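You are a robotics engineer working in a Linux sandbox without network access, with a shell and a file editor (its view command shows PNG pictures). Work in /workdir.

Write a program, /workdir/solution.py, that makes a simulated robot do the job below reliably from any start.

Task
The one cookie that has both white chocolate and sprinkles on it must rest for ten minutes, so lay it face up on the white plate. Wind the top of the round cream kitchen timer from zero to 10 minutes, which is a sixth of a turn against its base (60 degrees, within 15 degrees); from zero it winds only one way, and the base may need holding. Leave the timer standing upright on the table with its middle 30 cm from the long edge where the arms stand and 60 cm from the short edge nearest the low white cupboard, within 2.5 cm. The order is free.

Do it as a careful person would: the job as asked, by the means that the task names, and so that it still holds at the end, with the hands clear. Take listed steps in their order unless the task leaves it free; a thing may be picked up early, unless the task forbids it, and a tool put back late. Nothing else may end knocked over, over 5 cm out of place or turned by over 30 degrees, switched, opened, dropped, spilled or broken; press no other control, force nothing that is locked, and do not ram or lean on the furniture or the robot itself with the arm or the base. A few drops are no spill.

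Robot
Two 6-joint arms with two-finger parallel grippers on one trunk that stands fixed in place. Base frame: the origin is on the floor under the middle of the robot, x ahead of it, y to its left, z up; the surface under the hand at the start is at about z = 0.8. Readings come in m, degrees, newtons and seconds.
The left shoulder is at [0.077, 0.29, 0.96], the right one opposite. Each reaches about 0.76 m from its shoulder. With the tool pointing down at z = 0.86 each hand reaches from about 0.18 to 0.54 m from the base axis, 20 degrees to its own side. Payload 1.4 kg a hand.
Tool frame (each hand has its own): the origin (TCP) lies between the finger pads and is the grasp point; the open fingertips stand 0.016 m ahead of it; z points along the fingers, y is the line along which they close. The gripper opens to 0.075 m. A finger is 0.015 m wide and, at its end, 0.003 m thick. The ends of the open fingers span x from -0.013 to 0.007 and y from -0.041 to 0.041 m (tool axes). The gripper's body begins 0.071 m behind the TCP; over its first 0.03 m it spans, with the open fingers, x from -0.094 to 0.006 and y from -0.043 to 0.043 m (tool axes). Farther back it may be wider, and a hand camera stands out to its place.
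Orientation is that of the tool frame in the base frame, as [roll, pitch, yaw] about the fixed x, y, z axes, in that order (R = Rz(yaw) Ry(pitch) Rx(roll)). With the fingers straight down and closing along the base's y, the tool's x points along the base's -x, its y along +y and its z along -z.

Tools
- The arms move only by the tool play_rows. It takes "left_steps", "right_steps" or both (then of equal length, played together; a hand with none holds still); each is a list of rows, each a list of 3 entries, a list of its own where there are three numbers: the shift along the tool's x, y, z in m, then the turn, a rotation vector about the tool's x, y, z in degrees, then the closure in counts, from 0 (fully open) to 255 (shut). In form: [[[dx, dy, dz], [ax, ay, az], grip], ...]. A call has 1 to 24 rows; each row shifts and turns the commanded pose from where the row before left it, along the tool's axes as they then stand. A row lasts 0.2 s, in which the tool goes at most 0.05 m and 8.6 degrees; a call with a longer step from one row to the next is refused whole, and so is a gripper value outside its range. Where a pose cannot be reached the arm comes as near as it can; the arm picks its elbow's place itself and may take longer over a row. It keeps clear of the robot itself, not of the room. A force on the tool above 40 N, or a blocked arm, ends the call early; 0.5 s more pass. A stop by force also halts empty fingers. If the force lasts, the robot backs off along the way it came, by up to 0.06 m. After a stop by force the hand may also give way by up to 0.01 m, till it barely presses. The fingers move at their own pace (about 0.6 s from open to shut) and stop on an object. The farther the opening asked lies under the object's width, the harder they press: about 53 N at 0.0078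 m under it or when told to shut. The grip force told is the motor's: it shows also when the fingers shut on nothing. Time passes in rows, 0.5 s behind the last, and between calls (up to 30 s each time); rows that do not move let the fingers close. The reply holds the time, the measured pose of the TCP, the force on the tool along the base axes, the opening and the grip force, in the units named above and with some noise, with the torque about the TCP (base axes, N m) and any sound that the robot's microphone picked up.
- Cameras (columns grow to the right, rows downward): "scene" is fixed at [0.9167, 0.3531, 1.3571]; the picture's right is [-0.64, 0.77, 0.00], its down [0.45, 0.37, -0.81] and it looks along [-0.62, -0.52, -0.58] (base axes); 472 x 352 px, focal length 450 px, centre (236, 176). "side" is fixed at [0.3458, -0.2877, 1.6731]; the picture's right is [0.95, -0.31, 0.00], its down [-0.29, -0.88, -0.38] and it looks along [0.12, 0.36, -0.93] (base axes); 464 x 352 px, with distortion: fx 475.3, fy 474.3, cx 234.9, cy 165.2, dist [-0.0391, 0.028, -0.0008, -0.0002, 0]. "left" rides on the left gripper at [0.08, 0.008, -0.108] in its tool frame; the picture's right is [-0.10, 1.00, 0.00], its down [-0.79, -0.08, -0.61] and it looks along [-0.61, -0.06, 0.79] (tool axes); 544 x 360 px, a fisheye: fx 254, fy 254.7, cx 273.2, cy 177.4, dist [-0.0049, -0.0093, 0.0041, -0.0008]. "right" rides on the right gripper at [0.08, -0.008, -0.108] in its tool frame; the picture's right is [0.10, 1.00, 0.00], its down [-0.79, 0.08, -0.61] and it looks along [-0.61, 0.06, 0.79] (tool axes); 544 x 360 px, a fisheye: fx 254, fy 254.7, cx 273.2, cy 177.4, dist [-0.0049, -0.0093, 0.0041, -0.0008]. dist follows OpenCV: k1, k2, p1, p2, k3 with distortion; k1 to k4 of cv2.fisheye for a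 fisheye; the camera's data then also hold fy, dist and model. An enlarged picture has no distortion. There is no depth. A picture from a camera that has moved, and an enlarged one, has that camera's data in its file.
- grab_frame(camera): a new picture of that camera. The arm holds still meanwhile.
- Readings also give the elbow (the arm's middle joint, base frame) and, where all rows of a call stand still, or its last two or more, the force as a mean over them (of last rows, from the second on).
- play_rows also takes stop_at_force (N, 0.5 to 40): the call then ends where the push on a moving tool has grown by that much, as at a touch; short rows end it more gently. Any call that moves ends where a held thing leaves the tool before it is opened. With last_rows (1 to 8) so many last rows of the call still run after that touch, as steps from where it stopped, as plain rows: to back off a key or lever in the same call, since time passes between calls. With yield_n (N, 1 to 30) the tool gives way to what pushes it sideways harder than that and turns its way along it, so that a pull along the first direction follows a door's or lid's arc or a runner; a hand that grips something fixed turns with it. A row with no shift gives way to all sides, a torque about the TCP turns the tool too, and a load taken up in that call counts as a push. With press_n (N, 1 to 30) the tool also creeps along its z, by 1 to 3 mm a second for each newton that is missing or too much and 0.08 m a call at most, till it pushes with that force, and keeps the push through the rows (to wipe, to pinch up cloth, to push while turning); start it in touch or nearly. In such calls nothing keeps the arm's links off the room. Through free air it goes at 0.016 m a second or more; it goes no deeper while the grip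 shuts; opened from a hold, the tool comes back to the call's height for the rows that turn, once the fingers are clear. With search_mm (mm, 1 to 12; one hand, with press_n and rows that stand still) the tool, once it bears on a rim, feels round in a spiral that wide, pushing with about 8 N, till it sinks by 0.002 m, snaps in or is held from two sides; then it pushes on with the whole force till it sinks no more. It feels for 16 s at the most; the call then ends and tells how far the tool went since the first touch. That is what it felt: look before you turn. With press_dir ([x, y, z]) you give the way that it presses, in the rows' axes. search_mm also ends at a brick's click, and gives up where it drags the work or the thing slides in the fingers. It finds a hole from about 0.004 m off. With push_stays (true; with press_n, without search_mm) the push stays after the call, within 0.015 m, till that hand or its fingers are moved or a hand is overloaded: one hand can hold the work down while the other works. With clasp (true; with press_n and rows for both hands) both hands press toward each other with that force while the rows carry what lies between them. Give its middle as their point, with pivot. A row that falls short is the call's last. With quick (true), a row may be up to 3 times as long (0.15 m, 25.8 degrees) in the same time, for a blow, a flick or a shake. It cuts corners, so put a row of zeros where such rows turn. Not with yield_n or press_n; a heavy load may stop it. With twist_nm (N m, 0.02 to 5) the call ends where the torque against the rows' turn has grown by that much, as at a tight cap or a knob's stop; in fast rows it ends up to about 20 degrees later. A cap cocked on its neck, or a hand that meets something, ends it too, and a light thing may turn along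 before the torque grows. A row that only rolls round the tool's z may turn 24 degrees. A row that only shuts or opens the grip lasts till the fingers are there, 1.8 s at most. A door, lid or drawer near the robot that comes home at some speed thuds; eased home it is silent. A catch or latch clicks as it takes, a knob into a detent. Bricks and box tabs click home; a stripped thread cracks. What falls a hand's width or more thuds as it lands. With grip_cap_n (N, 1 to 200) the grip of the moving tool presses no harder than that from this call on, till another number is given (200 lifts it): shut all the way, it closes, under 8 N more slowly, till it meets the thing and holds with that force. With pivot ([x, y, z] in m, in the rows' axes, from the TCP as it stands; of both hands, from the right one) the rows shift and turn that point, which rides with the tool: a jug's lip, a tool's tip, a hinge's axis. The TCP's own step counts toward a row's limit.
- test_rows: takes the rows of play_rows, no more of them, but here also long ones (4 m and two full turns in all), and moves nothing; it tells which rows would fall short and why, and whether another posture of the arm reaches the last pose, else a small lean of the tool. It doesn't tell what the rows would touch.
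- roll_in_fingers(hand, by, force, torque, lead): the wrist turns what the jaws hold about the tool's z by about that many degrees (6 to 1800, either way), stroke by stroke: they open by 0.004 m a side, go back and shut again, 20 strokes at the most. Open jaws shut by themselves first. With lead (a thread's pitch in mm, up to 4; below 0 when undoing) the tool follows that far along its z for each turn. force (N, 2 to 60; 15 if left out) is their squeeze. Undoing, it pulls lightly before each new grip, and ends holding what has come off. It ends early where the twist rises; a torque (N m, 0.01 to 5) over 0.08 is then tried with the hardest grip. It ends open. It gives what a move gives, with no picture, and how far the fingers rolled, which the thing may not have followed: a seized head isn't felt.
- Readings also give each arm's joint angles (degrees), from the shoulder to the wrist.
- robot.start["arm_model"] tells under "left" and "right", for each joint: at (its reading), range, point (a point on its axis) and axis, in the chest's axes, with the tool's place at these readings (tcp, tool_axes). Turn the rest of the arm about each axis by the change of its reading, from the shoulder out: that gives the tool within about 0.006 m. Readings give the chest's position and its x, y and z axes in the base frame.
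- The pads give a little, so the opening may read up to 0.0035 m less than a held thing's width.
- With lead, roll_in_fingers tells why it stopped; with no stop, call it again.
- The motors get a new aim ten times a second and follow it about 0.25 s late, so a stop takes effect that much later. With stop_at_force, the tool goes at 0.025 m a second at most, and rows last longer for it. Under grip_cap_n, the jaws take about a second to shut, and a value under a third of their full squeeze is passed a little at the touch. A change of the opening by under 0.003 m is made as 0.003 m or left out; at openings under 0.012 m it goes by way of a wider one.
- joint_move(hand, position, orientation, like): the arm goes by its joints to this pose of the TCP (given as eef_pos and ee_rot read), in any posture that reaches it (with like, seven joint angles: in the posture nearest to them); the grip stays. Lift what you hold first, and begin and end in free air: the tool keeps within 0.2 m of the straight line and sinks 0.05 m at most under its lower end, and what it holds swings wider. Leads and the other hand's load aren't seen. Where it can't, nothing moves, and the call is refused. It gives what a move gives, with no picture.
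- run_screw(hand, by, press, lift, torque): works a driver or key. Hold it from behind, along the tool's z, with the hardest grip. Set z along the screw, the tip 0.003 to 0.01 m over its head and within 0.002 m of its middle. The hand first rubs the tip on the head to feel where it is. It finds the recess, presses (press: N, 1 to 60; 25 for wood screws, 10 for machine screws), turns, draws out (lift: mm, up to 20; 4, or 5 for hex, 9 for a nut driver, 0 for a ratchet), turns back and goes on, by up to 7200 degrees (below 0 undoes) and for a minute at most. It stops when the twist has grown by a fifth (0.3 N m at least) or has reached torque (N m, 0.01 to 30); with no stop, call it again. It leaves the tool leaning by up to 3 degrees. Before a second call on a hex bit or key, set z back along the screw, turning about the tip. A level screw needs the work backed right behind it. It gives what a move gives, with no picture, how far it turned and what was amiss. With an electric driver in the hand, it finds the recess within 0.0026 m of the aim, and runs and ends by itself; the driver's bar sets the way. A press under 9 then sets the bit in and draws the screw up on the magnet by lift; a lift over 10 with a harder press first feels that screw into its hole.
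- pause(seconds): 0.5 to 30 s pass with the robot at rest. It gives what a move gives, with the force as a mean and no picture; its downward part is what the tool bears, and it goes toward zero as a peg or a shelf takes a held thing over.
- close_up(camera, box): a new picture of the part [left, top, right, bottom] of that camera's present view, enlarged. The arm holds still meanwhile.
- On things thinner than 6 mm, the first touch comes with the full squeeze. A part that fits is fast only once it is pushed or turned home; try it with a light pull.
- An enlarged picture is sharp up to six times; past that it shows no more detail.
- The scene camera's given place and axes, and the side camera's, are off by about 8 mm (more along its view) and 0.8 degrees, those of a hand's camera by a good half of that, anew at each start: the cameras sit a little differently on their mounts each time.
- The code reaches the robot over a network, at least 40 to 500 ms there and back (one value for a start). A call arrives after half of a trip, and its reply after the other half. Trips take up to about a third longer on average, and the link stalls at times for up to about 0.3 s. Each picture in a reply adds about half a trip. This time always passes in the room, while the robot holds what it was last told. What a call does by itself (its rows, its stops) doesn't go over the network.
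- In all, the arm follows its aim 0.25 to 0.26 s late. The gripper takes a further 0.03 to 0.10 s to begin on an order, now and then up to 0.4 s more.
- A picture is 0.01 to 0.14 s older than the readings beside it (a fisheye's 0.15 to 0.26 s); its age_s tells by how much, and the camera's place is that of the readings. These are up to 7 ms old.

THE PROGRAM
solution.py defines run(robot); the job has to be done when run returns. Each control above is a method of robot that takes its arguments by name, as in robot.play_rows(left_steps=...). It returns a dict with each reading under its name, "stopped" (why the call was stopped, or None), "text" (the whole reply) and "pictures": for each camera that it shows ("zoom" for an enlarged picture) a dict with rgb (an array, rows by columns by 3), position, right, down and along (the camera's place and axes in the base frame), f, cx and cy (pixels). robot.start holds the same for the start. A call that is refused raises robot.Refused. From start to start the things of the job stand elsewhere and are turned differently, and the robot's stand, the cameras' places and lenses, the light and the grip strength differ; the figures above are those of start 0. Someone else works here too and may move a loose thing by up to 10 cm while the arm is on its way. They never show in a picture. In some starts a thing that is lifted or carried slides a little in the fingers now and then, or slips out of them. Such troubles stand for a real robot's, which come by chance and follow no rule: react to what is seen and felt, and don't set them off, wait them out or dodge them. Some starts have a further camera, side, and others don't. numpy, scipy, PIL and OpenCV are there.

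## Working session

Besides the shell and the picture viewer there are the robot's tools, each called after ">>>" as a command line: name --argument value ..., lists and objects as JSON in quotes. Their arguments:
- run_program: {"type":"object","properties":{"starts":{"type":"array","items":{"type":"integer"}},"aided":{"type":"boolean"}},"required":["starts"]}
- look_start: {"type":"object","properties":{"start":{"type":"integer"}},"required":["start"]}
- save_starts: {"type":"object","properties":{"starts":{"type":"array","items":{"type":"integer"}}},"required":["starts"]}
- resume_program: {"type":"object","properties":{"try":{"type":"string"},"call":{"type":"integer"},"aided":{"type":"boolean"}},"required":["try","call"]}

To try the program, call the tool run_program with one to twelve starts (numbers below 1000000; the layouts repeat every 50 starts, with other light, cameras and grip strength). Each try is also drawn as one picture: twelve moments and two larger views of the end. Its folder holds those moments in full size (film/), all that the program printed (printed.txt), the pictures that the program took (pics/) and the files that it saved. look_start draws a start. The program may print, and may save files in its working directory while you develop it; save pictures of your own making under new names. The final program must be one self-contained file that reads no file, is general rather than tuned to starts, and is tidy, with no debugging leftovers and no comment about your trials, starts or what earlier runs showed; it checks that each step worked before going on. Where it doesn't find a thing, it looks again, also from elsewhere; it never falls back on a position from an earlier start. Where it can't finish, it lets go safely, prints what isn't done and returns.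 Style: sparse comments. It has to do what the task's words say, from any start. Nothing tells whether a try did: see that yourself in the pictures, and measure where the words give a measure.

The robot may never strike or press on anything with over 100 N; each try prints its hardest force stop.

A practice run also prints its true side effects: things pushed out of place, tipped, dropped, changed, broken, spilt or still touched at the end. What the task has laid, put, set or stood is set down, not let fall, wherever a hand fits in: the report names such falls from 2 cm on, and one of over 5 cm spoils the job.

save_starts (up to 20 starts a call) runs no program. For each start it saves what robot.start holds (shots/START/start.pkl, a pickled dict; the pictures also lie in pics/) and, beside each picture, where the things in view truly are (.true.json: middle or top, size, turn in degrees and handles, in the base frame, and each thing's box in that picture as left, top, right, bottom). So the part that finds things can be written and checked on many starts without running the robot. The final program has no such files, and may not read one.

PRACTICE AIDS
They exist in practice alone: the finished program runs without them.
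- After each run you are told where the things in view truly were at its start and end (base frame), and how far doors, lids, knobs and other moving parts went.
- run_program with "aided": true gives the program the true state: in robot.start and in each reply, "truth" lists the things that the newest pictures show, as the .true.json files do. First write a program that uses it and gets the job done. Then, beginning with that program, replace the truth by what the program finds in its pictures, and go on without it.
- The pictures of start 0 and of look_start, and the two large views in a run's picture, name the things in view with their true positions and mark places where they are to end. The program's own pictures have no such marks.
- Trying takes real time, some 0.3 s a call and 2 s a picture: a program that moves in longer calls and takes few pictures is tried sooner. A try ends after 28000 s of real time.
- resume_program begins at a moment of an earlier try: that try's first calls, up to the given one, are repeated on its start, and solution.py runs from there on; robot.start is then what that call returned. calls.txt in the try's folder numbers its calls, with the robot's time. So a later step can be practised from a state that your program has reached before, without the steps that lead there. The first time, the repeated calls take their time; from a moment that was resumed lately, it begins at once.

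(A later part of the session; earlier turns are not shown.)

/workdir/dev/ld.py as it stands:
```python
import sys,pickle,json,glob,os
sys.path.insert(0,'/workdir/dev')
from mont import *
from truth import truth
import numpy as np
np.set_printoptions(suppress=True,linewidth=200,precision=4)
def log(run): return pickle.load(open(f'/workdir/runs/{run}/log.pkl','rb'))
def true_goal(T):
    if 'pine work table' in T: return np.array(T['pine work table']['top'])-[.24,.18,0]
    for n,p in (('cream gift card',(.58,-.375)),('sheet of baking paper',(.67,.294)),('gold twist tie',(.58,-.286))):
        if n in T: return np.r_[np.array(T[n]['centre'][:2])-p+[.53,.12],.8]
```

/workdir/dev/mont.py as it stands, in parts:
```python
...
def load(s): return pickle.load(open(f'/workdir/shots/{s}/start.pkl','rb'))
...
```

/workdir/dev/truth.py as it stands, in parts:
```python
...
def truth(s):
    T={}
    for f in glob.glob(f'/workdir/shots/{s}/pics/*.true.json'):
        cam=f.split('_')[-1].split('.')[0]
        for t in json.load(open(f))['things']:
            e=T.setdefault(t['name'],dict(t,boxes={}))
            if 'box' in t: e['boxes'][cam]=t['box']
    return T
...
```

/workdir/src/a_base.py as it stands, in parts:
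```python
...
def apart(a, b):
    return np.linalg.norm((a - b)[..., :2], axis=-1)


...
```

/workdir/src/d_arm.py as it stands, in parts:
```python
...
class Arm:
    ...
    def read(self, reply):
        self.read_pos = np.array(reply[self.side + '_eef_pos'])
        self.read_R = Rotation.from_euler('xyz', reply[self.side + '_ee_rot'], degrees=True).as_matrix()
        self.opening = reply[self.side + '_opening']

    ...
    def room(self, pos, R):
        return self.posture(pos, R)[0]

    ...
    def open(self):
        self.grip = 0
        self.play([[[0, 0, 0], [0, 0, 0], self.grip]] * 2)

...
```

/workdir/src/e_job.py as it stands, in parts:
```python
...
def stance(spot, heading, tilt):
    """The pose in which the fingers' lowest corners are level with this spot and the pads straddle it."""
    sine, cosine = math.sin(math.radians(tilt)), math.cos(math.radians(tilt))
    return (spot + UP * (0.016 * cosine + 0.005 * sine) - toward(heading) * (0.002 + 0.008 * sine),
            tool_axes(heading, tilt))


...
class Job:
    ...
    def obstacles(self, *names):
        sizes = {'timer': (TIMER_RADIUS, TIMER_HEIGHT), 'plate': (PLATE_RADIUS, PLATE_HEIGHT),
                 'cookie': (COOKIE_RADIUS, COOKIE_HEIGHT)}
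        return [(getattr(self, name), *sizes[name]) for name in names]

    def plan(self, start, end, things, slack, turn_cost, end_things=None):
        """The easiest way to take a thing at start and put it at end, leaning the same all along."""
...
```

```bash
cd /workdir; cat dev/truth.py; sed -n 1,40p dev/mont.py; cat > dev/t_plan.py <<'E'
from ld import *
import types,time
exec(''.join(open(f'/workdir/src/{n}.py').read() for n in ('a_base','b_reg','c_find','d_arm','e_job')))
rng=np.random.default_rng(0)
for s in range(40):
    st=pickle.load(open(f'/workdir/shots/{s}/start.pkl','rb')); T=truth(s)
    j=Job(types.SimpleNamespace(start=st))
    f=lambda n: np.r_[T[n]['centre'][:2],.8]
    j.goal=true_goal(T); j.timer=j.goal; j.plate=f('side plate'); j.cookie=f('sprinkled dipped cookie')
    t=time.time()
    p=j.plan(j.cookie,j.plate+UP*PLATE_FLOOR,j.obstacles('timer','plate'),(0,.02),lambda by:(by/100)**2,j.obstacles('timer'))
    j.timer=f('kitchen timer')
    q=j.plan(j.timer+UP*DIAL_GRIP,j.goal+UP*DIAL_GRIP,j.obstacles('cookie','plate'),(0.016,0),lambda by:(by/150)**2)
    d=lambda p: p and '%s t%d h%.0f->%.0f room %.0f %.0f'%(p[0].side,p[1],p[2][1],p[3][1],p[0].room(*stance(p[2][0],p[2][1],p[1])),p[0].room(*stance(p[3][0],p[3][1],p[1])))
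    print(s,'ck',j.cookie[:2],'pl',j.plate[:2],'tm',j.timer[:2],'g',j.goal[:2].round(2),'|',d(p),'|',d(q),'g-pl %.3f g-ck %.3f'%(apart(j.goal,j.plate),apart(j.goal,j.cookie)))
E
cd dev; time python t_plan.py
```

```text
import json,glob,os,sys
def truth(s):
    T={}
    for f in glob.glob(f'/workdir/shots/{s}/pics/*.true.json'):
        cam=f.split('_')[-1].split('.')[0]
        for t in json.load(open(f))['things']:
            e=T.setdefault(t['name'],dict(t,boxes={}))
            if 'box' in t: e['boxes'][cam]=t['box']
    return T
if __name__=='__main__':
  import collections,pickle
  C=collections.Counter()
  for s in range(50):
    if not os.path.exists(f'shots/{s}'): continue
    T=truth(s); C.update(T.keys())
    d=pickle.load(open(f'shots/{s}/start.pkl','rb'))
    g=lambda n:T[n].get('centre',T[n].get('top')) if n in T else None
    tb=[(k,v['top'],v['size'],v['yaw']) for k,v in T.items() if 'top' in v]
    print(s,'S' if 'side' in d['pictures'] else '-','ck',g('sprinkled dipped cookie')[:2],'pl',g('side plate')[:2],'tm',g('kitchen timer')[:2],'card',g('cream gift card'),tb, d['chest position'])
  print(C)
import pickle,sys,cv2,numpy as np
def load(s): return pickle.load(open(f'/workdir/shots/{s}/start.pkl','rb'))
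def mont(ims,cols,W=None,H=None):
    W=W or max(i.shape[1] for i in ims);H=H or max(i.shape[0] for i in ims)
    rows=(len(ims)+cols-1)//cols
    o=np.zeros((rows*H,cols*W,3),np.uint8)
    for k,i in enumerate(ims):
        r,c=divmod(k,cols); i=i[:H,:W]; o[r*H:r*H+i.shape[0],c*W:c*W+i.shape[1]]=i
    return o
def lab(i,t):
    i=np.ascontiguousarray(i).copy();cv2.putText(i,str(t),(4,16),0,.55,(0,0,0),3);cv2.putText(i,str(t),(4,16),0,.55,(0,255,0),1);return i
def save(p,i): cv2.imwrite(p,i[...,::-1])
if __name__=='__main__':
    cam=sys.argv[1];a,b=int(sys.argv[2]),int(sys.argv[3])
    ims=[lab(load(s)['pictures'][cam]['rgb'],s) for s in range(a,b) if cam in load(s)['pictures']]
    save(f'/workdir/view/m_{cam}_{a}.png',mont(ims,4))
0 ck [ 0.39  -0.184] pl [ 0.529 -0.103] tm [0.641 0.067] g [0.53 0.12] | right t18 h19->23 room 55 42 | left t38 h-22->-21 room 20 75 g-pl 0.223 g-ck 0.335
1 ck [ 0.372 -0.178] pl [ 0.624 -0.167] tm [0.533 0.002] g [0.53 0.12] | right t26 h21->13 room 42 21 | left t26 h-32->-21 room 29 53 g-pl 0.302 g-ck 0.337
2 ck [0.415 0.008] pl [ 0.487 -0.178] tm [0.566 0.016] g [0.48 0.12] | right t18 h31->16 room 51 55 | left t30 h-29->-23 room 27 67 g-pl 0.298 g-ck 0.129
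3 ck [ 0.336 -0.017] pl [ 0.599 -0.107] tm [0.442 0.095] g [0.48 0.17] | right t26 h36->30 room 57 25 | left t18 h-28->-17 room 49 48 g-pl 0.301 g-ck 0.236
4 ck [ 0.402 -0.034] pl [ 0.586 -0.118] tm [0.663 0.039] g [0.53 0.17] | right t22 h28->19 room 64 25 | left t46 h-23->-15 room 22 61 g-pl 0.293 g-ck 0.241
5 ck [ 0.506 -0.206] pl [ 0.68 -0.14] tm [0.679 0.004] g [0.58 0.17] | right t42 h12->14 room 54 27 | left t54 h-26->-14 room 23 66 g-pl 0.326 g-ck 0.383
6 ck [0.36  0.008] pl [ 0.526 -0.109] tm [0.502 0.099] g [0.53 0.17] | right t18 h36->22 room 57 45 | left t18 h-24->-15 room 41 41 g-pl 0.279 g-ck 0.235
7 ck [ 0.378 -0.089] pl [ 0.625 -0.053] tm [0.679 0.124] g [0.53 0.22] | right t34 h34->24 room 44 19 | left t42 h-16->-10 room 19 63 g-pl 0.289 g-ck 0.344
8 ck [ 0.446 -0.066] pl [ 0.585 -0.145] tm [0.48  0.078] g [0.48 0.17] | right t22 h31->16 room 62 31 | left t18 h-28->-17 room 43 48 g-pl 0.332 g-ck 0.238
9 ck [ 0.493 -0.162] pl [ 0.664 -0.114] tm [0.53  0.126] g [0.58 0.17] | right t38 h18->17 room 58 21 | left t22 h-20->-14 room 46 32 g-pl 0.296 g-ck 0.343
10 ck [ 0.33  -0.052] pl [ 0.588 -0.115] tm [ 0.439 -0.004] g [0.48 0.17] | right t22 h33->19 room 55 22 | left t18 h-39->-17 room 41 48 g-pl 0.305 g-ck 0.268
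11 ck [ 0.368 -0.036] pl [ 0.582 -0.106] tm [0.467 0.068] g [0.48 0.17] | right t22 h31->20 room 65 24 | left t18 h-30->-17 room 44 48 g-pl 0.294 g-ck 0.234
12 ck [ 0.424 -0.104] pl [ 0.695 -0.188] tm [0.568 0.002] g [0.58 0.12] | right t42 h18->10 room 44 24 | left t30 h-30->-19 room 21 44 g-pl 0.329 g-ck 0.273
13 ck [ 0.513 -0.054] pl [ 0.659 -0.156] tm [0.562 0.053] g [0.53 0.12] | right t34 h29->14 room 69 20 | left t26 h-26->-21 room 29 53 g-pl 0.305 g-ck 0.175
14 ck [0.421 0.056] pl [0.605 0.003] tm [0.726 0.143] g [0.58 0.22] | left t38 h-34->-29 room 53 29 | left t54 h-13->-9 room 25 63 g-pl 0.218 g-ck 0.228
15 ck [0.452 0.041] pl [ 0.621 -0.141] tm [0.55  0.033] g [0.58 0.17] | right t26 h31->16 room 54 18 | left t26 h-29->-14 room 30 42 g-pl 0.314 g-ck 0.182
16 ck [ 0.403 -0.199] pl [ 0.623 -0.118] tm [0.528 0.02 ] g [0.53 0.12] | right t30 h16->18 room 43 25 | left t22 h-31->-21 room 26 46 g-pl 0.256 g-ck 0.343
17 ck [0.336 0.053] pl [ 0.585 -0.065] tm [0.627 0.097] g [0.48 0.22] | right t26 h42->34 room 68 23 | left t34 h-20->-11 room 24 60 g-pl 0.304 g-ck 0.221
18 ck [ 0.37  -0.018] pl [ 0.597 -0.162] tm [0.663 0.017] g [0.53 0.12] | right t22 h32->24 room 65 26 | left t50 h-25->-21 room 27 61 g-pl 0.290 g-ck 0.211
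19 ck [ 0.326 -0.095] pl [ 0.544 -0.16 ] tm [0.624 0.043] g [0.48 0.12] | right t18 h28->16 room 51 45 | left t38 h-24->-23 room 24 63 g-pl 0.287 g-ck 0.264
20 ck [ 0.312 -0.03 ] pl [ 0.595 -0.139] tm [0.451 0.07 ] g [0.48 0.17] | right t22 h37->27 room 55 22 | left t18 h-30->-17 room 46 48 g-pl 0.330 g-ck 0.261
21 ck [ 0.399 -0.014] pl [ 0.588 -0.136] tm [0.525 0.035] g [0.53 0.12] | right t22 h30->17 room 62 27 | left t22 h-30->-21 room 32 46 g-pl 0.262 g-ck 0.187
22 ck [ 0.476 -0.036] pl [ 0.68 -0.14] tm [0.639 0.018] g [0.58 0.17] | right t42 h22->14 room 65 27 | left t42 h-26->-14 room 19 70 g-pl 0.326 g-ck 0.231
23 ck [ 0.495 -0.137] pl [ 0.653 -0.106] tm [0.493 0.106] g [0.53 0.17] | right t38 h21->18 room 61 27 | left t18 h-24->-15 room 43 41 g-pl 0.302 g-ck 0.309
24 ck [0.402 0.049] pl [ 0.573 -0.037] tm [0.552 0.128] g [0.48 0.22] | right t26 h36->27 room 63 23 | left t18 h-19->-11 room 30 50 g-pl 0.273 g-ck 0.188
25 ck [ 0.418 -0.081] pl [ 0.661 -0.129] tm [0.574 0.025] g [0.58 0.17] | right t38 h21->16 room 50 26 | left t30 h-28->-14 room 25 50 g-pl 0.310 g-ck 0.299
26 ck [ 0.48  -0.165] pl [ 0.689 -0.172] tm [ 0.583 -0.006] g [0.58 0.12] | right t42 h18->11 room 50 26 | left t34 h-30->-19 room 21 52 g-pl 0.312 g-ck 0.302
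27 ck [ 0.397 -0.145] pl [ 0.696 -0.158] tm [ 0.605 -0.019] g [0.58 0.12] | right t42 h25->13 room 33 18 | left t42 h-30->-19 room 28 65 g-pl 0.301 g-ck 0.322
28 ck [0.403 0.   ] pl [ 0.632 -0.102] tm [ 0.486 -0.016] g [0.53 0.17] | right t34 h31->19 room 64 28 | left t18 h-37->-15 room 23 41 g-pl 0.290 g-ck 0.212
29 ck [0.407 0.068] pl [ 0.61  -0.059] tm [0.68  0.107] g [0.53 0.22] | right t30 h37->24 room 65 18 | left t46 h-17->-10 room 28 58 g-pl 0.290 g-ck 0.196
30 ck [ 0.42  -0.071] pl [ 0.579 -0.065] tm [0.436 0.1  ] g [0.48 0.22] | right t26 h32->24 room 66 28 | left t18 h-28->-11 room 50 50 g-pl 0.302 g-ck 0.297
31 ck [ 0.413 -0.058] pl [ 0.582 -0.076] tm [0.439 0.031] g [0.48 0.17] | right t26 h34->23 room 66 29 | left t18 h-35->-17 room 45 48 g-pl 0.266 g-ck 0.238
32 ck [ 0.365 -0.072] pl [ 0.639 -0.064] tm [0.526 0.095] g [0.53 0.17] | right t38 h37->22 room 39 26 | left t18 h-24->-15 room 36 41 g-pl 0.258 g-ck 0.293
33 ck [ 0.353 -0.083] pl [ 0.607 -0.074] tm [0.555 0.085] g [0.53 0.22] | right t30 h37->22 room 44 25 | left t22 h-23->-10 room 30 50 g-pl 0.304 g-ck 0.351
34 ck [ 0.449 -0.095] pl [ 0.644 -0.111] tm [0.659 0.091] g [0.53 0.17] | right t34 h28->18 room 59 22 | left t42 h-19->-15 room 26 66 g-pl 0.303 g-ck 0.277
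35 ck [ 0.396 -0.161] pl [ 0.557 -0.13 ] tm [0.436 0.063] g [0.48 0.12] | right t18 h22->19 room 58 33 | left t18 h-32->-23 room 48 46 g-pl 0.262 g-ck 0.293
36 ck [ 0.315 -0.122] pl [ 0.61  -0.062] tm [0.439 0.013] g [0.48 0.17] | right t30 h35->23 room 32 19 | left t18 h-37->-17 room 43 48 g-pl 0.266 g-ck 0.335
37 ck [0.39  0.012] pl [ 0.594 -0.085] tm [0.584 0.126] g [0.53 0.17] | right t26 h33->22 room 68 24 | left t22 h-18->-15 room 21 48 g-pl 0.263 g-ck 0.211
38 ck [ 0.427 -0.117] pl [ 0.68  -0.131] tm [0.568 0.06 ] g [0.58 0.17] | right t42 h26->15 room 42 25 | left t26 h-25->-14 room 27 42 g-pl 0.317 g-ck 0.325
39 ck [ 0.545 -0.157] pl [ 0.68 -0.14] tm [0.604 0.017] g [0.58 0.17] | right t42 h16->14 room 68 27 | left t38 h-27->-14 room 29 64 g-pl 0.326 g-ck 0.329
real	2m27.902s
user	2m27.074s
sys	0m0.168s
```

```bash
cd /workdir; cat > solution.py <<'E'
def run(robot):
    def rows(gs, d=(0,0,0), **k):
        r = robot.play_rows(right_steps=[[list(d), [0, 0, 0], g] for g in gs], **k)
        if r.get('heard') or r['stopped']: print('HEARD', gs, k, r.get('heard'), r['stopped']); raise SystemExit
        return r
    try:
        for n in range(24):
            out = []
            for g in range(62 + n % 2, 80, 2):
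                r = rows([g - 16, g], grip_cap_n=200)
                if r['right_finger_force'] > 2: break
            out += [g, r['right_finger_force']]
            cap = (4, 5, 6, 7)[n // 2 % 4]
            out += ['cap', cap, rows([255], grip_cap_n=cap)['right_finger_force'], rows([255])['right_finger_force']]
            print(*out, end=' | ')
            rows([40])
    except SystemExit: pass
E
```

```text
(no output)
```

>>> resume_program --try "013_start0" --call 104

```text
start 0: the program ran to its end; ended at 222 s after 53 calls; force stops 0; side effects: dipped cookie broken; bit~0/1 is still touched; bit~0/4 is still touched; picture: runs/019_start0/film.png
truly, at the start (base frame, m): sprinkled dipped cookie middle [0.39, -0.184, 0.804], turned -176.0 degrees; side plate middle [0.529, -0.103, 0.81], turned -87.0 degrees; dial middle [0.641, 0.067, 0.848], turned to 0.0 degrees (shut 0.0, open 355.0); kitchen timer middle [0.641, 0.067, 0.817], turned 165.0 degrees; pine work table top [0.77, 0.3, 0.8], turned -90.0 degrees; bent silver twist tie middle [0.427, -0.337, 0.801]; gold twist tie middle [0.58, -0.286, 0.801]; pink twist tie middle [0.58, -0.307, 0.801]; small steel spoon middle [0.656, 0.174, 0.805], turned -102.0 degrees; small glass bowl of sprinkles middle [0.613, 0.327, 0.815], turned -90.0 degrees; cream gift card middle [0.58, -0.375, 0.8], turned -4.0 degrees; near right dipped cookie middle [0.665, 0.26, 0.804], turned -90.0 degrees; sheet of baking paper middle [0.67, 0.294, 0.8], its own corners [[0.527, 0.373, 0.8], [0.528, 0.214, 0.8], [0.813, 0.215, 0.8], [0.812, 0.374, 0.8]], 100% lying open
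truly, at the end (base frame, m): sprinkled dipped cookie middle [7.65, -1.701, -59.996], turned -174.0 degrees; side plate middle [0.529, -0.103, 0.81], turned -87.0 degrees; dial middle [0.537, 0.107, 0.848], turned to 0.0 degrees (shut 0.0, open 355.0); kitchen timer middle [0.537, 0.107, 0.817], turned -162.0 degrees; pine work table top [0.77, 0.3, 0.8], turned -90.0 degrees; bent silver twist tie middle [0.427, -0.337, 0.801]; gold twist tie middle [0.58, -0.286, 0.801]; pink twist tie middle [0.58, -0.307, 0.801]; cream gift card middle [0.58, -0.375, 0.8], turned -4.0 degrees; pen middle [0.6, -0.45, 0.805], turned -2.0 degrees; pink gift card middle [0.77, -0.355, 0.8], turned -86.0 degrees; stirring spoon middle [0.525, 0.63, 0.807], turned -82.0 degrees; small glass bowl of sprinkles middle [0.613, 0.327, 0.815], turned -90.0 degrees; gift box middle [0.825, -0.18, 0.816], turned -94.0 degrees; box lid middle [0.825, -0.18, 0.832], turned -94.0 degrees; standing clear gift bag middle [0.805, -0.03, 0.85]
truly, parts that move: dial turns from 0 (shut) to 355 (open) degrees: 0 at the start, 0 to 0 on the way, 0 at the end
66 4.7 cap 4 4.3 4.4 | 67 3.4 cap 4 4.1 4.4 | 64 2.2 cap 5 4.3 3.8 | 67 3.8 cap 5 3.9 3.7 | 66 4.1 cap 6 4.4 4.3 | 65 2.9 cap 6 6.0 5.8 | 66 2.6 cap 7 5.7 6.1 | 65 2.1 cap 7 7.0 7.2 | 64 2.1 cap 4 4.3 4.3 | HEARD [255] {'grip_cap_n': 4} crash stopped in row 1 (right hand): the held thing left the tool; the commanded pose is now the measured one
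```

```bash
cd /workdir; cat > solution.py <<'E'
def run(robot):
    def rows(gs, d=(0,0,0), **k):
        r = robot.play_rows(right_steps=[[list(d), [0, 0, 0], g] for g in gs], **k)
        if r.get('heard') or r['stopped']: print('HEARD', gs, k, r.get('heard'), r['stopped']); raise SystemExit
        return r
    try:
        for n in range(40):
            out = []
            for g in range(62 + n % 2, 80, 2):
                r = rows([g - 16, g], grip_cap_n=200)
                if r['right_finger_force'] > 3.5: break
            out += [g, r['right_finger_force'], rows([g])['right_finger_force']]
            print(*out, end=' | ')
            if n < 39: rows([40])
        for k in range(4): r = rows([g] * 2, (0.002, 0, -0.006)); print(r['right_finger_force'], r['right_opening'], r['right_eef_pos'])
        for k in range(4): r = rows([g] * 3, (0, (-1) ** k * 0.03, 0)); print(r['right_finger_force'], r['right_opening'], r['right_eef_pos'])
    except SystemExit: pass
E
```

```text
(no output)
```

>>> resume_program --try "013_start0" --call 104

```text
start 0: the program ran to its end; ended at 276 s after 86 calls; force stops 0; side effects: dipped cookie broken; picture: runs/020_start0/film.png
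truly, at the start (base frame, m): sprinkled dipped cookie middle [0.39, -0.184, 0.804], turned -176.0 degrees; side plate middle [0.529, -0.103, 0.81], turned -87.0 degrees; dial middle [0.641, 0.067, 0.848], turned to 0.0 degrees (shut 0.0, open 355.0); kitchen timer middle [0.641, 0.067, 0.817], turned 165.0 degrees; pine work table top [0.77, 0.3, 0.8], turned -90.0 degrees; bent silver twist tie middle [0.427, -0.337, 0.801]; gold twist tie middle [0.58, -0.286, 0.801]; pink twist tie middle [0.58, -0.307, 0.801]; small steel spoon middle [0.656, 0.174, 0.805], turned -102.0 degrees; small glass bowl of sprinkles middle [0.613, 0.327, 0.815], turned -90.0 degrees; cream gift card middle [0.58, -0.375, 0.8], turned -4.0 degrees; near right dipped cookie middle [0.665, 0.26, 0.804], turned -90.0 degrees; sheet of baking paper middle [0.67, 0.294, 0.8], its own corners [[0.527, 0.373, 0.8], [0.528, 0.214, 0.8], [0.813, 0.215, 0.8], [0.812, 0.374, 0.8]], 100% lying open
truly, at the end (base frame, m): sprinkled dipped cookie middle [7.65, -1.701, -59.996], turned -173.0 degrees; side plate middle [0.529, -0.103, 0.81], turned -87.0 degrees; dial middle [0.537, 0.107, 0.848], turned to 0.0 degrees (shut 0.0, open 355.0); kitchen timer middle [0.537, 0.107, 0.817], turned -162.0 degrees; pine work table top [0.77, 0.3, 0.8], turned -90.0 degrees; bent silver twist tie middle [0.427, -0.337, 0.801]; gold twist tie middle [0.58, -0.286, 0.801]; pink twist tie middle [0.58, -0.307, 0.801]; cream gift card middle [0.58, -0.375, 0.8], turned -4.0 degrees; pen middle [0.6, -0.45, 0.805], turned -2.0 degrees; pink gift card middle [0.77, -0.355, 0.8], turned -86.0 degrees; stirring spoon middle [0.525, 0.63, 0.807], turned -82.0 degrees; small glass bowl of sprinkles middle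 [0.613, 0.327, 0.815], turned -90.0 degrees; gift box middle [0.825, -0.18, 0.816], turned -94.0 degrees; box lid middle [0.825, -0.18, 0.832], turned -94.0 degrees; standing clear gift bag middle [0.805, -0.03, 0.85]
truly, parts that move: dial turns from 0 (shut) to 355 (open) degrees: 0 at the start, 0 to 0 on the way, 0 at the end
66 4.5 5.3 | 65 4.1 3.3 | 66 4.1 4.6 | 65 12.4 12.3 | 68 4.9 4.5 | 67 6.8 6.1 | 66 4.5 4.8 | 67 6.0 6.2 | 66 4.6 4.1 | 65 11.9 11.7 | 66 4.1 3.7 | 67 4.2 4.3 | 66 4.4 5.0 | 67 4.5 4.1 | 66 3.9 3.6 | 67 4.6 4.2 | 66 4.9 4.5 | HEARD [51, 67] {'grip_cap_n': 200} crash stopped in row 2 (right hand): the held thing left the tool; the commanded pose is now the measured one
```

```bash
cd /workdir; cat > solution.py <<'E'
import numpy as np
def run(robot):
    def rows(gs, d=(0,0,0), **k):
        st = [[list(d), [0, 0, 0], g] for g in gs]
        r = robot.play_rows(right_steps=st, left_steps=st, **k)
        return np.array([r['left_opening'], r['right_opening']]) * 1000 - 75 * (1 - gs[-1] / 255)
    def show(name, v):
        v = np.sort(np.ravel(v)); print(name, v[[0, 1, 2, 4, len(v) // 4, len(v) // 2, -len(v) // 4, -5, -3, -2, -1]].round(2))
    N = 16
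    show('one16', [rows([g - 16, g]) for g in range(56, 56 + N)])
    for back in (11, 16, 24, 50):
        show('two%d' % back, [(rows([g - back]), rows([g]))[1] for g in range(56, 56 + N)])
    show('cap5 two16', [(rows([g - 16], grip_cap_n=5), rows([g]))[1] for g in range(56, 56 + N)])
    show('cap5 two40', [(rows([g - 40], grip_cap_n=5), rows([g]))[1] for g in range(56, 56 + N)])
    for cap in (200, 5):
      print('small', cap, [(d, (rows([20], grip_cap_n=cap), rows([60]), rows([60 + d]) - d * 75 / 255)[2].round(1).tolist()) for d in (1, 2, 3, 4, 5, 6, 8, 10)])
E
```

```text
(no output)
```

>>> run_program --starts '[0]'

```text
start 0: the program ran to its end; ended at 281 s after 256 calls; force stops 0; side effects: none; picture: runs/021_start0/film.png
truly, at the start (base frame, m): sprinkled dipped cookie middle [0.39, -0.184, 0.804], turned -176.0 degrees; side plate middle [0.529, -0.103, 0.81], turned -87.0 degrees; dial middle [0.641, 0.067, 0.848], turned to 0.0 degrees (shut 0.0, open 355.0); kitchen timer middle [0.641, 0.067, 0.817], turned 165.0 degrees; pine work table top [0.77, 0.3, 0.8], turned -90.0 degrees; bent silver twist tie middle [0.427, -0.337, 0.801]; gold twist tie middle [0.58, -0.286, 0.801]; pink twist tie middle [0.58, -0.307, 0.801]; small steel spoon middle [0.656, 0.174, 0.805], turned -102.0 degrees; small glass bowl of sprinkles middle [0.613, 0.327, 0.815], turned -90.0 degrees; cream gift card middle [0.58, -0.375, 0.8], turned -4.0 degrees; near right dipped cookie middle [0.665, 0.26, 0.804], turned -90.0 degrees; sheet of baking paper middle [0.67, 0.294, 0.8], its own corners [[0.527, 0.373, 0.8], [0.528, 0.214, 0.8], [0.813, 0.215, 0.8], [0.812, 0.374, 0.8]], 100% lying open
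truly, at the end (base frame, m): sprinkled dipped cookie middle [0.39, -0.184, 0.804], turned -176.0 degrees; side plate middle [0.529, -0.103, 0.81], turned -87.0 degrees; dial middle [0.641, 0.067, 0.848], turned to 0.0 degrees (shut 0.0, open 355.0); kitchen timer middle [0.641, 0.067, 0.817], turned 165.0 degrees; pine work table top [0.77, 0.3, 0.8], turned -90.0 degrees; bent silver twist tie middle [0.427, -0.337, 0.801]; gold twist tie middle [0.58, -0.286, 0.801]; pink twist tie middle [0.58, -0.307, 0.801]; small steel spoon middle [0.656, 0.174, 0.805], turned -102.0 degrees; small glass bowl of sprinkles middle [0.613, 0.327, 0.815], turned -90.0 degrees; cream gift card middle [0.58, -0.375, 0.8], turned -4.0 degrees; near right dipped cookie middle [0.665, 0.26, 0.804], turned -90.0 degrees; sheet of baking paper middle [0.67, 0.294, 0.8], its own corners [[0.527, 0.373, 0.8], [0.528, 0.214, 0.8], [0.813, 0.215, 0.8], [0.812, 0.374, 0.8]], 100% lying open
truly, parts that move: dial turns from 0 (shut) to 355 (open) degrees: 0 at the start, 0 to 0 on the way, 0 at the end
one16 [-0.53 -0.5  -0.48 -0.31 -0.21  0.07  0.32  0.38  0.41  0.44  0.54]
two11 [-0.5  -0.48 -0.44 -0.31 -0.21  0.04  0.32  0.38  0.44  0.45  0.61]
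two16 [-0.5  -0.48 -0.44 -0.31 -0.21  0.04  0.32  0.38  0.44  0.45  0.61]
two24 [-0.5  -0.48 -0.44 -0.31 -0.21  0.04  0.32  0.38  0.44  0.45  0.61]
two50 [-0.5  -0.48 -0.44 -0.31 -0.21  0.04  0.32  0.38  0.44  0.45  0.61]
cap5 two16 [-1.51 -1.5  -1.49 -1.44 -1.33 -1.04  0.44  0.99  1.21  1.26  1.44]
cap5 two40 [-1.48 -1.4  -1.36 -1.11 -0.99 -0.36  0.11  0.22  1.31  1.32  1.48]
small 200 [(1, [0.2, 0.1]), (2, [0.2, 0.1]), (3, [0.2, 0.1]), (4, [0.2, 0.1]), (5, [0.2, 0.1]), (6, [-2.8, -2.9]), (8, [-2.8, -2.9]), (10, [-2.8, -2.9])]
small 5 [(1, [0.1, 0.2]), (2, [0.1, -0.8]), (3, [-0.9, 0.2]), (4, [-0.9, -0.6]), (5, [-0.9, -0.8]), (6, [-2.9, -0.8]), (8, [-3.2, -3.8]), (10, [-3.9, -2.8])]
```

```bash
cd /workdir; cat > solution.py <<'E'
import numpy as np, collections
def run(robot):
    def rows(gs, d=(0,0,0), **k):
        st = [[list(d), [0, 0, 0], g] for g in gs]
        r = robot.play_rows(right_steps=st, **k)
        return r['right_opening'] * 1000
    for mode in ('one', 'two'):
        D = collections.defaultdict(list)
        for n in range(50):
            for g in range(62 + n % 2, 68, 2):
                D[g].append(rows([g - 16, g], grip_cap_n=200) if mode == 'one' else (rows([g - 16]), rows([g]))[1])
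            rows([40])
        for g in sorted(D): print(mode, g, round(75 * (1 - g / 255), 2), dict(collections.Counter(np.round(D[g], 1).tolist())))
    print([(g, round((rows([g - 20]), rows([g]))[1], 1)) for g in range(50, 80)])
E
```

```text
(no output)
```

>>> resume_program --try "013_start0" --call 100

```text
start 0: the program ran to its end; ended at 780 s after 610 calls; force stops 0; side effects: dipped cookie broken; picture: runs/022_start0/film.png
truly, at the start (base frame, m): sprinkled dipped cookie middle [0.39, -0.184, 0.804], turned -176.0 degrees; side plate middle [0.529, -0.103, 0.81], turned -87.0 degrees; dial middle [0.641, 0.067, 0.848], turned to 0.0 degrees (shut 0.0, open 355.0); kitchen timer middle [0.641, 0.067, 0.817], turned 165.0 degrees; pine work table top [0.77, 0.3, 0.8], turned -90.0 degrees; bent silver twist tie middle [0.427, -0.337, 0.801]; gold twist tie middle [0.58, -0.286, 0.801]; pink twist tie middle [0.58, -0.307, 0.801]; small steel spoon middle [0.656, 0.174, 0.805], turned -102.0 degrees; small glass bowl of sprinkles middle [0.613, 0.327, 0.815], turned -90.0 degrees; cream gift card middle [0.58, -0.375, 0.8], turned -4.0 degrees; near right dipped cookie middle [0.665, 0.26, 0.804], turned -90.0 degrees; sheet of baking paper middle [0.67, 0.294, 0.8], its own corners [[0.527, 0.373, 0.8], [0.528, 0.214, 0.8], [0.813, 0.215, 0.8], [0.812, 0.374, 0.8]], 100% lying open
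truly, at the end (base frame, m): sprinkled dipped cookie middle [7.65, -1.701, -59.996], turned -173.0 degrees; side plate middle [0.529, -0.103, 0.81], turned -87.0 degrees; dial middle [0.537, 0.107, 0.848], turned to 0.0 degrees (shut 0.0, open 355.0); kitchen timer middle [0.537, 0.107, 0.817], turned -162.0 degrees; pine work table top [0.77, 0.3, 0.8], turned -90.0 degrees; bent silver twist tie middle [0.427, -0.337, 0.801]; gold twist tie middle [0.58, -0.286, 0.801]; pink twist tie middle [0.58, -0.307, 0.801]; cream gift card middle [0.58, -0.375, 0.8], turned -4.0 degrees; pen middle [0.6, -0.45, 0.805], turned -2.0 degrees; pink gift card middle [0.77, -0.355, 0.8], turned -86.0 degrees; stirring spoon middle [0.525, 0.63, 0.807], turned -82.0 degrees; box lid middle [0.825, -0.18, 0.832], turned -94.0 degrees; gift box middle [0.825, -0.18, 0.816], turned -94.0 degrees; small glass bowl of sprinkles middle [0.613, 0.327, 0.815], turned -90.0 degrees; standing clear gift bag middle [0.805, -0.03, 0.85]
truly, parts that move: dial turns from 0 (shut) to 355 (open) degrees: 0 at the start, 0 to 0 on the way, 0 at the end
one 62 56.76 {56.8: 8, 56.5: 7, 56.9: 2, 56.4: 1, 57.0: 1, 57.1: 3, 57.2: 1, 56.6: 1, 57.4: 1}
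one 63 56.47 {56.8: 7, 56.9: 4, 56.4: 1, 56.6: 3, 57.0: 1, 56.2: 5, 56.0: 1, 56.5: 2, 56.3: 1}
one 64 56.18 {56.0: 1, 56.6: 2, 56.5: 6, 56.2: 5, 55.7: 3, 55.9: 3, 55.8: 1, 56.4: 2, 56.3: 2}
one 65 55.88 {56.0: 3, 55.9: 3, 55.8: 4, 56.2: 6, 55.6: 3, 55.4: 3, 55.7: 1, 56.3: 2}
one 66 55.59 {54.8: 1, 55.9: 3, 55.8: 4, 55.0: 1, 56.2: 1, 55.4: 3, 56.0: 2, 55.1: 3, 55.2: 2, 55.3: 2, 55.7: 2, 55.6: 1}
one 67 55.29 {55.4: 7, 55.6: 5, 55.7: 1, 55.0: 3, 54.8: 4, 55.1: 3, 55.2: 1, 55.3: 1}
two 62 56.76 {56.8: 25}
two 63 56.47 {56.8: 25}
two 64 56.18 {55.8: 25}
two 65 55.88 {55.8: 25}
two 66 55.59 {55.8: 25}
two 67 55.29 {54.8: 25}
[(50, 60.8), (51, 59.8), (52, 59.8), (53, 59.8), (54, 58.8), (55, 58.8), (56, 58.8), (57, 57.8), (58, 57.8), (59, 57.8), (60, 57.8), (61, 56.8), (62, 56.8), (63, 56.8), (64, 55.8), (65, 55.8), (66, 55.8), (67, 54.8), (68, 54.8), (69, 54.8), (70, 54.8), (71, 53.8), (72, 53.8), (73, 53.8), (74, 52.8), (75, 52.8), (76, 52.8), (77, 52.8), (78, 51.8), (79, 51.8)]
```

```bash
cd /workdir; cat > solution.py <<'E'
import collections
def run(robot):
    def rows(gs, d=(0,0,0), **k):
        r = robot.play_rows(right_steps=[[list(d), [0, 0, 0], g] for g in gs], **k)
        if r.get('heard') or r['stopped']: print('HEARD', gs, k, r.get('heard'), r['stopped']); raise SystemExit
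        return r
    D = collections.defaultdict(list)
    try:
        for n in range(70):
            for g in (62, 65, 68, 72):
                rows([g - 14], grip_cap_n=200)
                r = rows([g])
                D[g].append((round(r['right_opening'] * 1000, 1), round(r['right_finger_force'])))
                if r['right_finger_force'] > (3, 4.5)[n % 2]: break
        for k in range(4): r = rows([g] * 2, (0.002, 0, -0.006)); print(r['right_finger_force'], r['right_opening'], r['right_eef_pos'])
        for k in range(4): r = rows([g] * 3, (0, (-1) ** k * 0.03, 0)); print(r['right_finger_force'], r['right_opening'], r['right_eef_pos'])
    except SystemExit: pass
    for g in D: print(g, dict(collections.Counter(D[g])))
E
```

```text
(no output)
```

>>> resume_program --try "013_start0" --call 104

```text
start 0: the program ran to its end; ended at 175 s after 10 calls; force stops 0; side effects: dipped cookie broken; picture: runs/023_start0/film.png
truly, at the start (base frame, m): sprinkled dipped cookie middle [0.39, -0.184, 0.804], turned -176.0 degrees; side plate middle [0.529, -0.103, 0.81], turned -87.0 degrees; dial middle [0.641, 0.067, 0.848], turned to 0.0 degrees (shut 0.0, open 355.0); kitchen timer middle [0.641, 0.067, 0.817], turned 165.0 degrees; pine work table top [0.77, 0.3, 0.8], turned -90.0 degrees; bent silver twist tie middle [0.427, -0.337, 0.801]; gold twist tie middle [0.58, -0.286, 0.801]; pink twist tie middle [0.58, -0.307, 0.801]; small steel spoon middle [0.656, 0.174, 0.805], turned -102.0 degrees; small glass bowl of sprinkles middle [0.613, 0.327, 0.815], turned -90.0 degrees; cream gift card middle [0.58, -0.375, 0.8], turned -4.0 degrees; near right dipped cookie middle [0.665, 0.26, 0.804], turned -90.0 degrees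; sheet of baking paper middle [0.67, 0.294, 0.8], its own corners [[0.527, 0.373, 0.8], [0.528, 0.214, 0.8], [0.813, 0.215, 0.8], [0.812, 0.374, 0.8]], 100% lying open
truly, at the end (base frame, m): sprinkled dipped cookie middle [7.65, -1.701, -59.996], turned -175.0 degrees; side plate middle [0.529, -0.103, 0.81], turned -87.0 degrees; dial middle [0.537, 0.107, 0.848], turned to 0.0 degrees (shut 0.0, open 355.0); kitchen timer middle [0.537, 0.107, 0.817], turned -162.0 degrees; pine work table top [0.77, 0.3, 0.8], turned -90.0 degrees; bent silver twist tie middle [0.427, -0.337, 0.801]; gold twist tie middle [0.58, -0.286, 0.801]; pink twist tie middle [0.58, -0.307, 0.801]; cream gift card middle [0.58, -0.375, 0.8], turned -4.0 degrees; pen middle [0.6, -0.45, 0.805], turned -2.0 degrees; pink gift card middle [0.77, -0.355, 0.8], turned -86.0 degrees; stirring spoon middle [0.525, 0.63, 0.807], turned -82.0 degrees; small glass bowl of sprinkles middle [0.613, 0.327, 0.815], turned -90.0 degrees; gift box middle [0.825, -0.18, 0.816], turned -94.0 degrees; box lid middle [0.825, -0.18, 0.832], turned -94.0 degrees; standing clear gift bag middle [0.805, -0.03, 0.85]
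truly, parts that move: dial turns from 0 (shut) to 355 (open) degrees: 0 at the start, 0 to 0 on the way, 0 at the end
HEARD [68] {} crash stopped in row 1 (right hand): the held thing left the tool; the commanded pose is now the measured one
62 {(56.5, 0): 1, (57.0, 0): 1}
65 {(56.2, 4): 1, (56.3, 2): 1}
```

```bash
cd /workdir; cat > solution.py <<'E'
import collections
def run(robot):
    def rows(gs, d=(0,0,0), **k):
        r = robot.play_rows(left_steps=[[list(d), [0, 0, 0], g] for g in gs], **k)
        return r
    o = lambda r: round(r['left_opening'] * 1000, 1)
    rows([70]); rows([20])
    L = []
    for n in range(14):
        for g in range(38, 50):
            a = rows([g - 14 - n % 3])
            r = rows([g])
            L.append((g, o(a), o(r), r['left_finger_force'], round(r['time_s'] - a['time_s'], 1)))
    open('L.txt', 'w').write(repr(L))
E
```

```text
(no output)
```

>>> resume_program --try "013_start0" --call 46

```text
start 0: the program ran to its end; ended at 440 s after 338 calls; force stops 0; side effects: none; picture: runs/024_start0/film.png
truly, at the start (base frame, m): sprinkled dipped cookie middle [0.39, -0.184, 0.804], turned -176.0 degrees; side plate middle [0.529, -0.103, 0.81], turned -87.0 degrees; dial middle [0.641, 0.067, 0.848], turned to 0.0 degrees (shut 0.0, open 355.0); kitchen timer middle [0.641, 0.067, 0.817], turned 165.0 degrees; pine work table top [0.77, 0.3, 0.8], turned -90.0 degrees; bent silver twist tie middle [0.427, -0.337, 0.801]; gold twist tie middle [0.58, -0.286, 0.801]; pink twist tie middle [0.58, -0.307, 0.801]; small steel spoon middle [0.656, 0.174, 0.805], turned -102.0 degrees; small glass bowl of sprinkles middle [0.613, 0.327, 0.815], turned -90.0 degrees; cream gift card middle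 [0.58, -0.375, 0.8], turned -4.0 degrees; near right dipped cookie middle [0.665, 0.26, 0.804], turned -90.0 degrees; sheet of baking paper middle [0.67, 0.294, 0.8], its own corners [[0.527, 0.373, 0.8], [0.528, 0.214, 0.8], [0.813, 0.215, 0.8], [0.812, 0.374, 0.8]], 100% lying open
truly, at the end (base frame, m): sprinkled dipped cookie middle [0.39, -0.184, 0.804], turned -176.0 degrees; side plate middle [0.529, -0.103, 0.81], turned -87.0 degrees; dial middle [0.697, 0.027, 0.848], turned to -0.0 degrees (shut 0.0, open 355.0); kitchen timer middle [0.697, 0.027, 0.817], turned 166.0 degrees; pine work table top [0.77, 0.3, 0.8], turned -90.0 degrees; standing clear gift bag middle [0.805, -0.03, 0.85]; small steel spoon middle [0.656, 0.174, 0.805], turned -102.0 degrees; far right dipped cookie middle [0.73, 0.251, 0.804], turned -90.0 degrees; near right dipped cookie middle [0.665, 0.26, 0.804], turned -90.0 degrees; box lid middle [0.825, -0.18, 0.832], turned -94.0 degrees; gift box middle [0.825, -0.18, 0.816], turned -94.0 degrees; red ink pad middle [0.944, -0.01, 0.807], turned -90.0 degrees; sheet of baking paper middle [0.67, 0.294, 0.8], its own corners [[0.527, 0.373, 0.8], [0.528, 0.214, 0.8], [0.813, 0.215, 0.8], [0.812, 0.374, 0.8]], 100% lying open; bent silver twist tie middle [0.427, -0.337, 0.801]; far left dipped cookie middle [0.735, 0.314, 0.804], turned -90.0 degrees; small glass bowl of sprinkles middle [0.613, 0.327, 0.815], turned -90.0 degrees
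truly, parts that move: dial turns from 0 (shut) to 355 (open) degrees: 0 at the start, 0 to 0.1 on the way, -0 at the end; ink pad lid turns from 0 (shut) to 178 (open) degrees: 178 at the start, 178 to 178 on the way, 178 at the end
```

```bash
cd /workdir; python - <<'E'
import glob
L=eval(open(sorted(glob.glob('runs/*/L.txt'))[-1]).read())
for g in range(38,50):
    print(g, '%.2f'%(75*(1-g/255)), ' '.join('%.1f>%.1f:%.0f'%l[1:4] for l in L if l[0]==g))
print([l[4] for l in L[:60]])
E
```

```text
38 63.82 68.8>63.8:0 68.6>63.6:0 68.5>63.5:0 67.4>63.5:0 68.2>64.1:0 69.0>64.0:0 68.0>64.0:0 68.0>64.0:0 69.0>64.0:0 68.0>64.0:0 68.0>64.0:0 69.0>64.0:0 68.0>64.0:0 68.0>64.0:0
39 63.53 67.8>63.8:0 67.6>63.6:0 68.5>63.5:0 67.4>63.5:0 68.2>63.1:0 68.0>64.0:0 68.0>64.0:0 68.0>64.0:0 68.0>64.0:0 68.0>64.0:0 68.0>64.0:0 68.0>64.0:0 68.0>64.0:0 68.0>64.0:0
40 63.24 67.8>62.8:0 67.6>63.6:0 67.4>63.5:0 67.4>63.5:0 68.2>63.1:0 68.0>63.0:0 67.0>63.0:0 68.0>63.0:0 68.0>63.0:0 67.0>63.0:0 68.0>63.0:0 68.0>63.0:0 67.0>63.0:0 68.0>63.0:0
41 62.94 66.8>62.8:0 67.6>62.6:0 67.4>62.5:0 67.4>62.5:0 67.1>63.1:0 68.0>63.0:0 67.0>63.0:0 67.0>63.0:0 68.0>63.0:0 67.0>63.0:0 67.0>63.0:0 68.0>63.0:0 67.0>63.0:0 67.0>63.0:0
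42 62.65 66.8>62.8:0 66.6>62.6:0 67.4>62.5:0 66.5>62.5:0 67.1>63.1:0 67.0>63.0:0 67.0>63.0:0 67.0>63.0:0 67.0>63.0:0 67.0>63.0:0 67.0>63.0:0 67.0>63.0:0 67.0>63.0:0 67.0>63.0:0
43 62.35 66.8>62.8:0 66.6>62.6:0 67.4>62.5:0 66.5>62.5:0 67.1>62.2:0 67.0>62.0:0 66.0>62.0:0 67.0>62.0:0 67.0>62.0:0 66.0>62.0:0 67.0>62.0:0 67.0>62.0:0 66.0>62.0:0 67.0>62.0:0
44 62.06 65.8>61.9:0 66.6>61.9:2 66.5>62.5:0 66.5>62.5:0 66.1>62.2:0 67.0>62.0:0 66.0>62.0:0 66.0>62.0:0 67.0>62.0:0 66.0>62.0:0 66.0>62.0:0 67.0>62.0:0 66.0>62.0:0 66.0>62.0:0
45 61.76 65.9>62.0:0 65.9>62.0:1 66.5>61.8:2 65.5>61.7:1 66.1>62.2:0 66.0>62.0:0 66.0>62.0:0 66.0>62.0:0 66.0>62.0:0 66.0>62.0:0 66.0>62.0:0 66.0>62.0:0 66.0>62.0:0 66.0>62.0:0
46 61.47 66.0>61.7:4 66.0>60.7:49 65.8>61.9:0 65.8>61.7:0 66.1>61.3:1 66.0>62.0:0 66.0>61.0:0 66.0>61.0:0 66.0>61.0:0 66.0>61.0:0 66.0>61.0:0 66.0>61.0:0 66.0>61.0:0 66.0>61.0:0
47 61.18 65.8>61.6:5 65.8>61.6:4 65.9>61.6:4 65.8>61.3:4 65.3>61.4:0 66.0>61.0:0 65.0>61.0:0 66.0>61.0:0 66.0>61.0:0 65.0>61.0:0 66.0>61.0:0 66.0>61.0:0 65.0>61.0:0 66.0>61.0:0
48 60.88 64.6>61.6:5 65.6>61.4:5 65.6>61.4:5 65.3>60.2:49 65.4>61.4:0 66.0>61.0:0 65.0>61.0:0 65.0>61.0:0 66.0>61.0:0 65.0>61.0:0 65.0>61.0:0 66.0>61.0:0 65.0>61.0:0 65.0>61.0:0
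49 60.59 64.6>61.6:5 64.6>61.4:5 65.5>61.4:6 64.3>61.1:5 65.4>61.0:3 65.0>61.0:0 65.0>61.0:0 65.0>61.0:0 65.0>61.0:0 65.0>61.0:0 65.0>61.0:0 65.0>61.0:0 65.0>61.0:0 65.0>61.0:0
[0.8, 1.1, 0.8, 1.4, 0.8, 0.8, 1.3, 0.8, 1.0, 1.0, 1.4, 0.8, 0.9, 0.8, 1.0, 1.2, 1.0, 1.0, 1.0, 1.1, 1.5, 0.8, 1.1, 0.8, 1.1, 1.0, 1.0, 0.8, 1.0, 0.8, 1.0, 1.0, 5.6, 1.0, 1.0, 0.8, 1.3, 1.3, 1.0, 0.8, 1.3, 0.8, 1.1, 0.8, 5.7, 0.8, 0.9, 1.3, 0.9, 1.0, 0.9, 0.8, 0.9, 0.8, 1.1, 1.1, 1.0, 5.6, 0.8, 1.1]
```

```bash
cd /workdir; cat > solution.py <<'E'
def run(robot):
    sgn = [1]
    def rows(gs, tiny, **k):
        sgn[0] *= -1
        return robot.play_rows(left_steps=[[[0.00001 * tiny * sgn[0], 0, 0], [0, 0, 0], g] for g in gs], **k)
    o = lambda r: round(r['left_opening'] * 1000, 1)
    rows([70], 0); rows([20], 0)
    L = []; w = 62.0
    for n in range(420):
        mode = n % 3
        depth = (0.3, 0.6, 0.9, 1.2, 1.5)[n // 3 % 5]
        g = round(255 * (1 - (w - depth) / 75))
        tiny, k = (mode > 0), (1, 1, 3)[mode]
        a = rows([g - 15] * k, tiny)
        r = rows([g] * k, tiny)
        f = r['left_finger_force']
        L.append((mode, depth, round(75 * (1 - g / 255), 1), o(a), o(r), f, round(r['time_s'] - a['time_s'], 1), r['text'] if f > 15 or r['time_s'] - a['time_s'] > 3 else ''))
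        if 1 < f < 15: w = o(r) + f * 0.04
        elif f <= 1 and depth > 0.8: w -= 0.3
    open('L.txt', 'w').write(repr(L))
E
```

```text
(no output)
```

>>> resume_program --try "013_start0" --call 46

```text
start 0: the program ran to its end; ended at 1243 s after 842 calls; force stops 0; side effects: kitchen timer/top is still touched; picture: runs/025_start0/film.png
truly, at the start (base frame, m): sprinkled dipped cookie middle [0.39, -0.184, 0.804], turned -176.0 degrees; side plate middle [0.529, -0.103, 0.81], turned -87.0 degrees; dial middle [0.641, 0.067, 0.848], turned to 0.0 degrees (shut 0.0, open 355.0); kitchen timer middle [0.641, 0.067, 0.817], turned 165.0 degrees; pine work table top [0.77, 0.3, 0.8], turned -90.0 degrees; bent silver twist tie middle [0.427, -0.337, 0.801]; gold twist tie middle [0.58, -0.286, 0.801]; pink twist tie middle [0.58, -0.307, 0.801]; small steel spoon middle [0.656, 0.174, 0.805], turned -102.0 degrees; small glass bowl of sprinkles middle [0.613, 0.327, 0.815], turned -90.0 degrees; cream gift card middle [0.58, -0.375, 0.8], turned -4.0 degrees; near right dipped cookie middle [0.665, 0.26, 0.804], turned -90.0 degrees; sheet of baking paper middle [0.67, 0.294, 0.8], its own corners [[0.527, 0.373, 0.8], [0.528, 0.214, 0.8], [0.813, 0.215, 0.8], [0.812, 0.374, 0.8]], 100% lying open
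truly, at the end (base frame, m): sprinkled dipped cookie middle [0.39, -0.184, 0.804], turned -176.0 degrees; side plate middle [0.529, -0.103, 0.81], turned -87.0 degrees; dial middle [0.699, 0.027, 0.848], turned to 0.4 degrees (shut 0.0, open 355.0); kitchen timer middle [0.699, 0.027, 0.817], turned 166.0 degrees; pine work table top [0.77, 0.3, 0.8], turned -90.0 degrees; standing clear gift bag middle [0.805, -0.03, 0.85]; small steel spoon middle [0.656, 0.174, 0.805], turned -102.0 degrees; far right dipped cookie middle [0.73, 0.251, 0.804], turned -90.0 degrees; near right dipped cookie middle [0.665, 0.26, 0.804], turned -90.0 degrees; box lid middle [0.825, -0.18, 0.832], turned -94.0 degrees; gift box middle [0.825, -0.18, 0.816], turned -94.0 degrees; red ink pad middle [0.944, -0.01, 0.807], turned -90.0 degrees; sheet of baking paper middle [0.67, 0.294, 0.8], its own corners [[0.527, 0.373, 0.8], [0.528, 0.214, 0.8], [0.813, 0.215, 0.8], [0.812, 0.374, 0.8]], 100% lying open; bent silver twist tie middle [0.427, -0.337, 0.801]; far left dipped cookie middle [0.735, 0.314, 0.804], turned -90.0 degrees; small glass bowl of sprinkles middle [0.613, 0.327, 0.815], turned -90.0 degrees
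truly, parts that move: dial turns from 0 (shut) to 355 (open) degrees: 0 at the start, 0 to 0.4 on the way, 0.4 at the end
```

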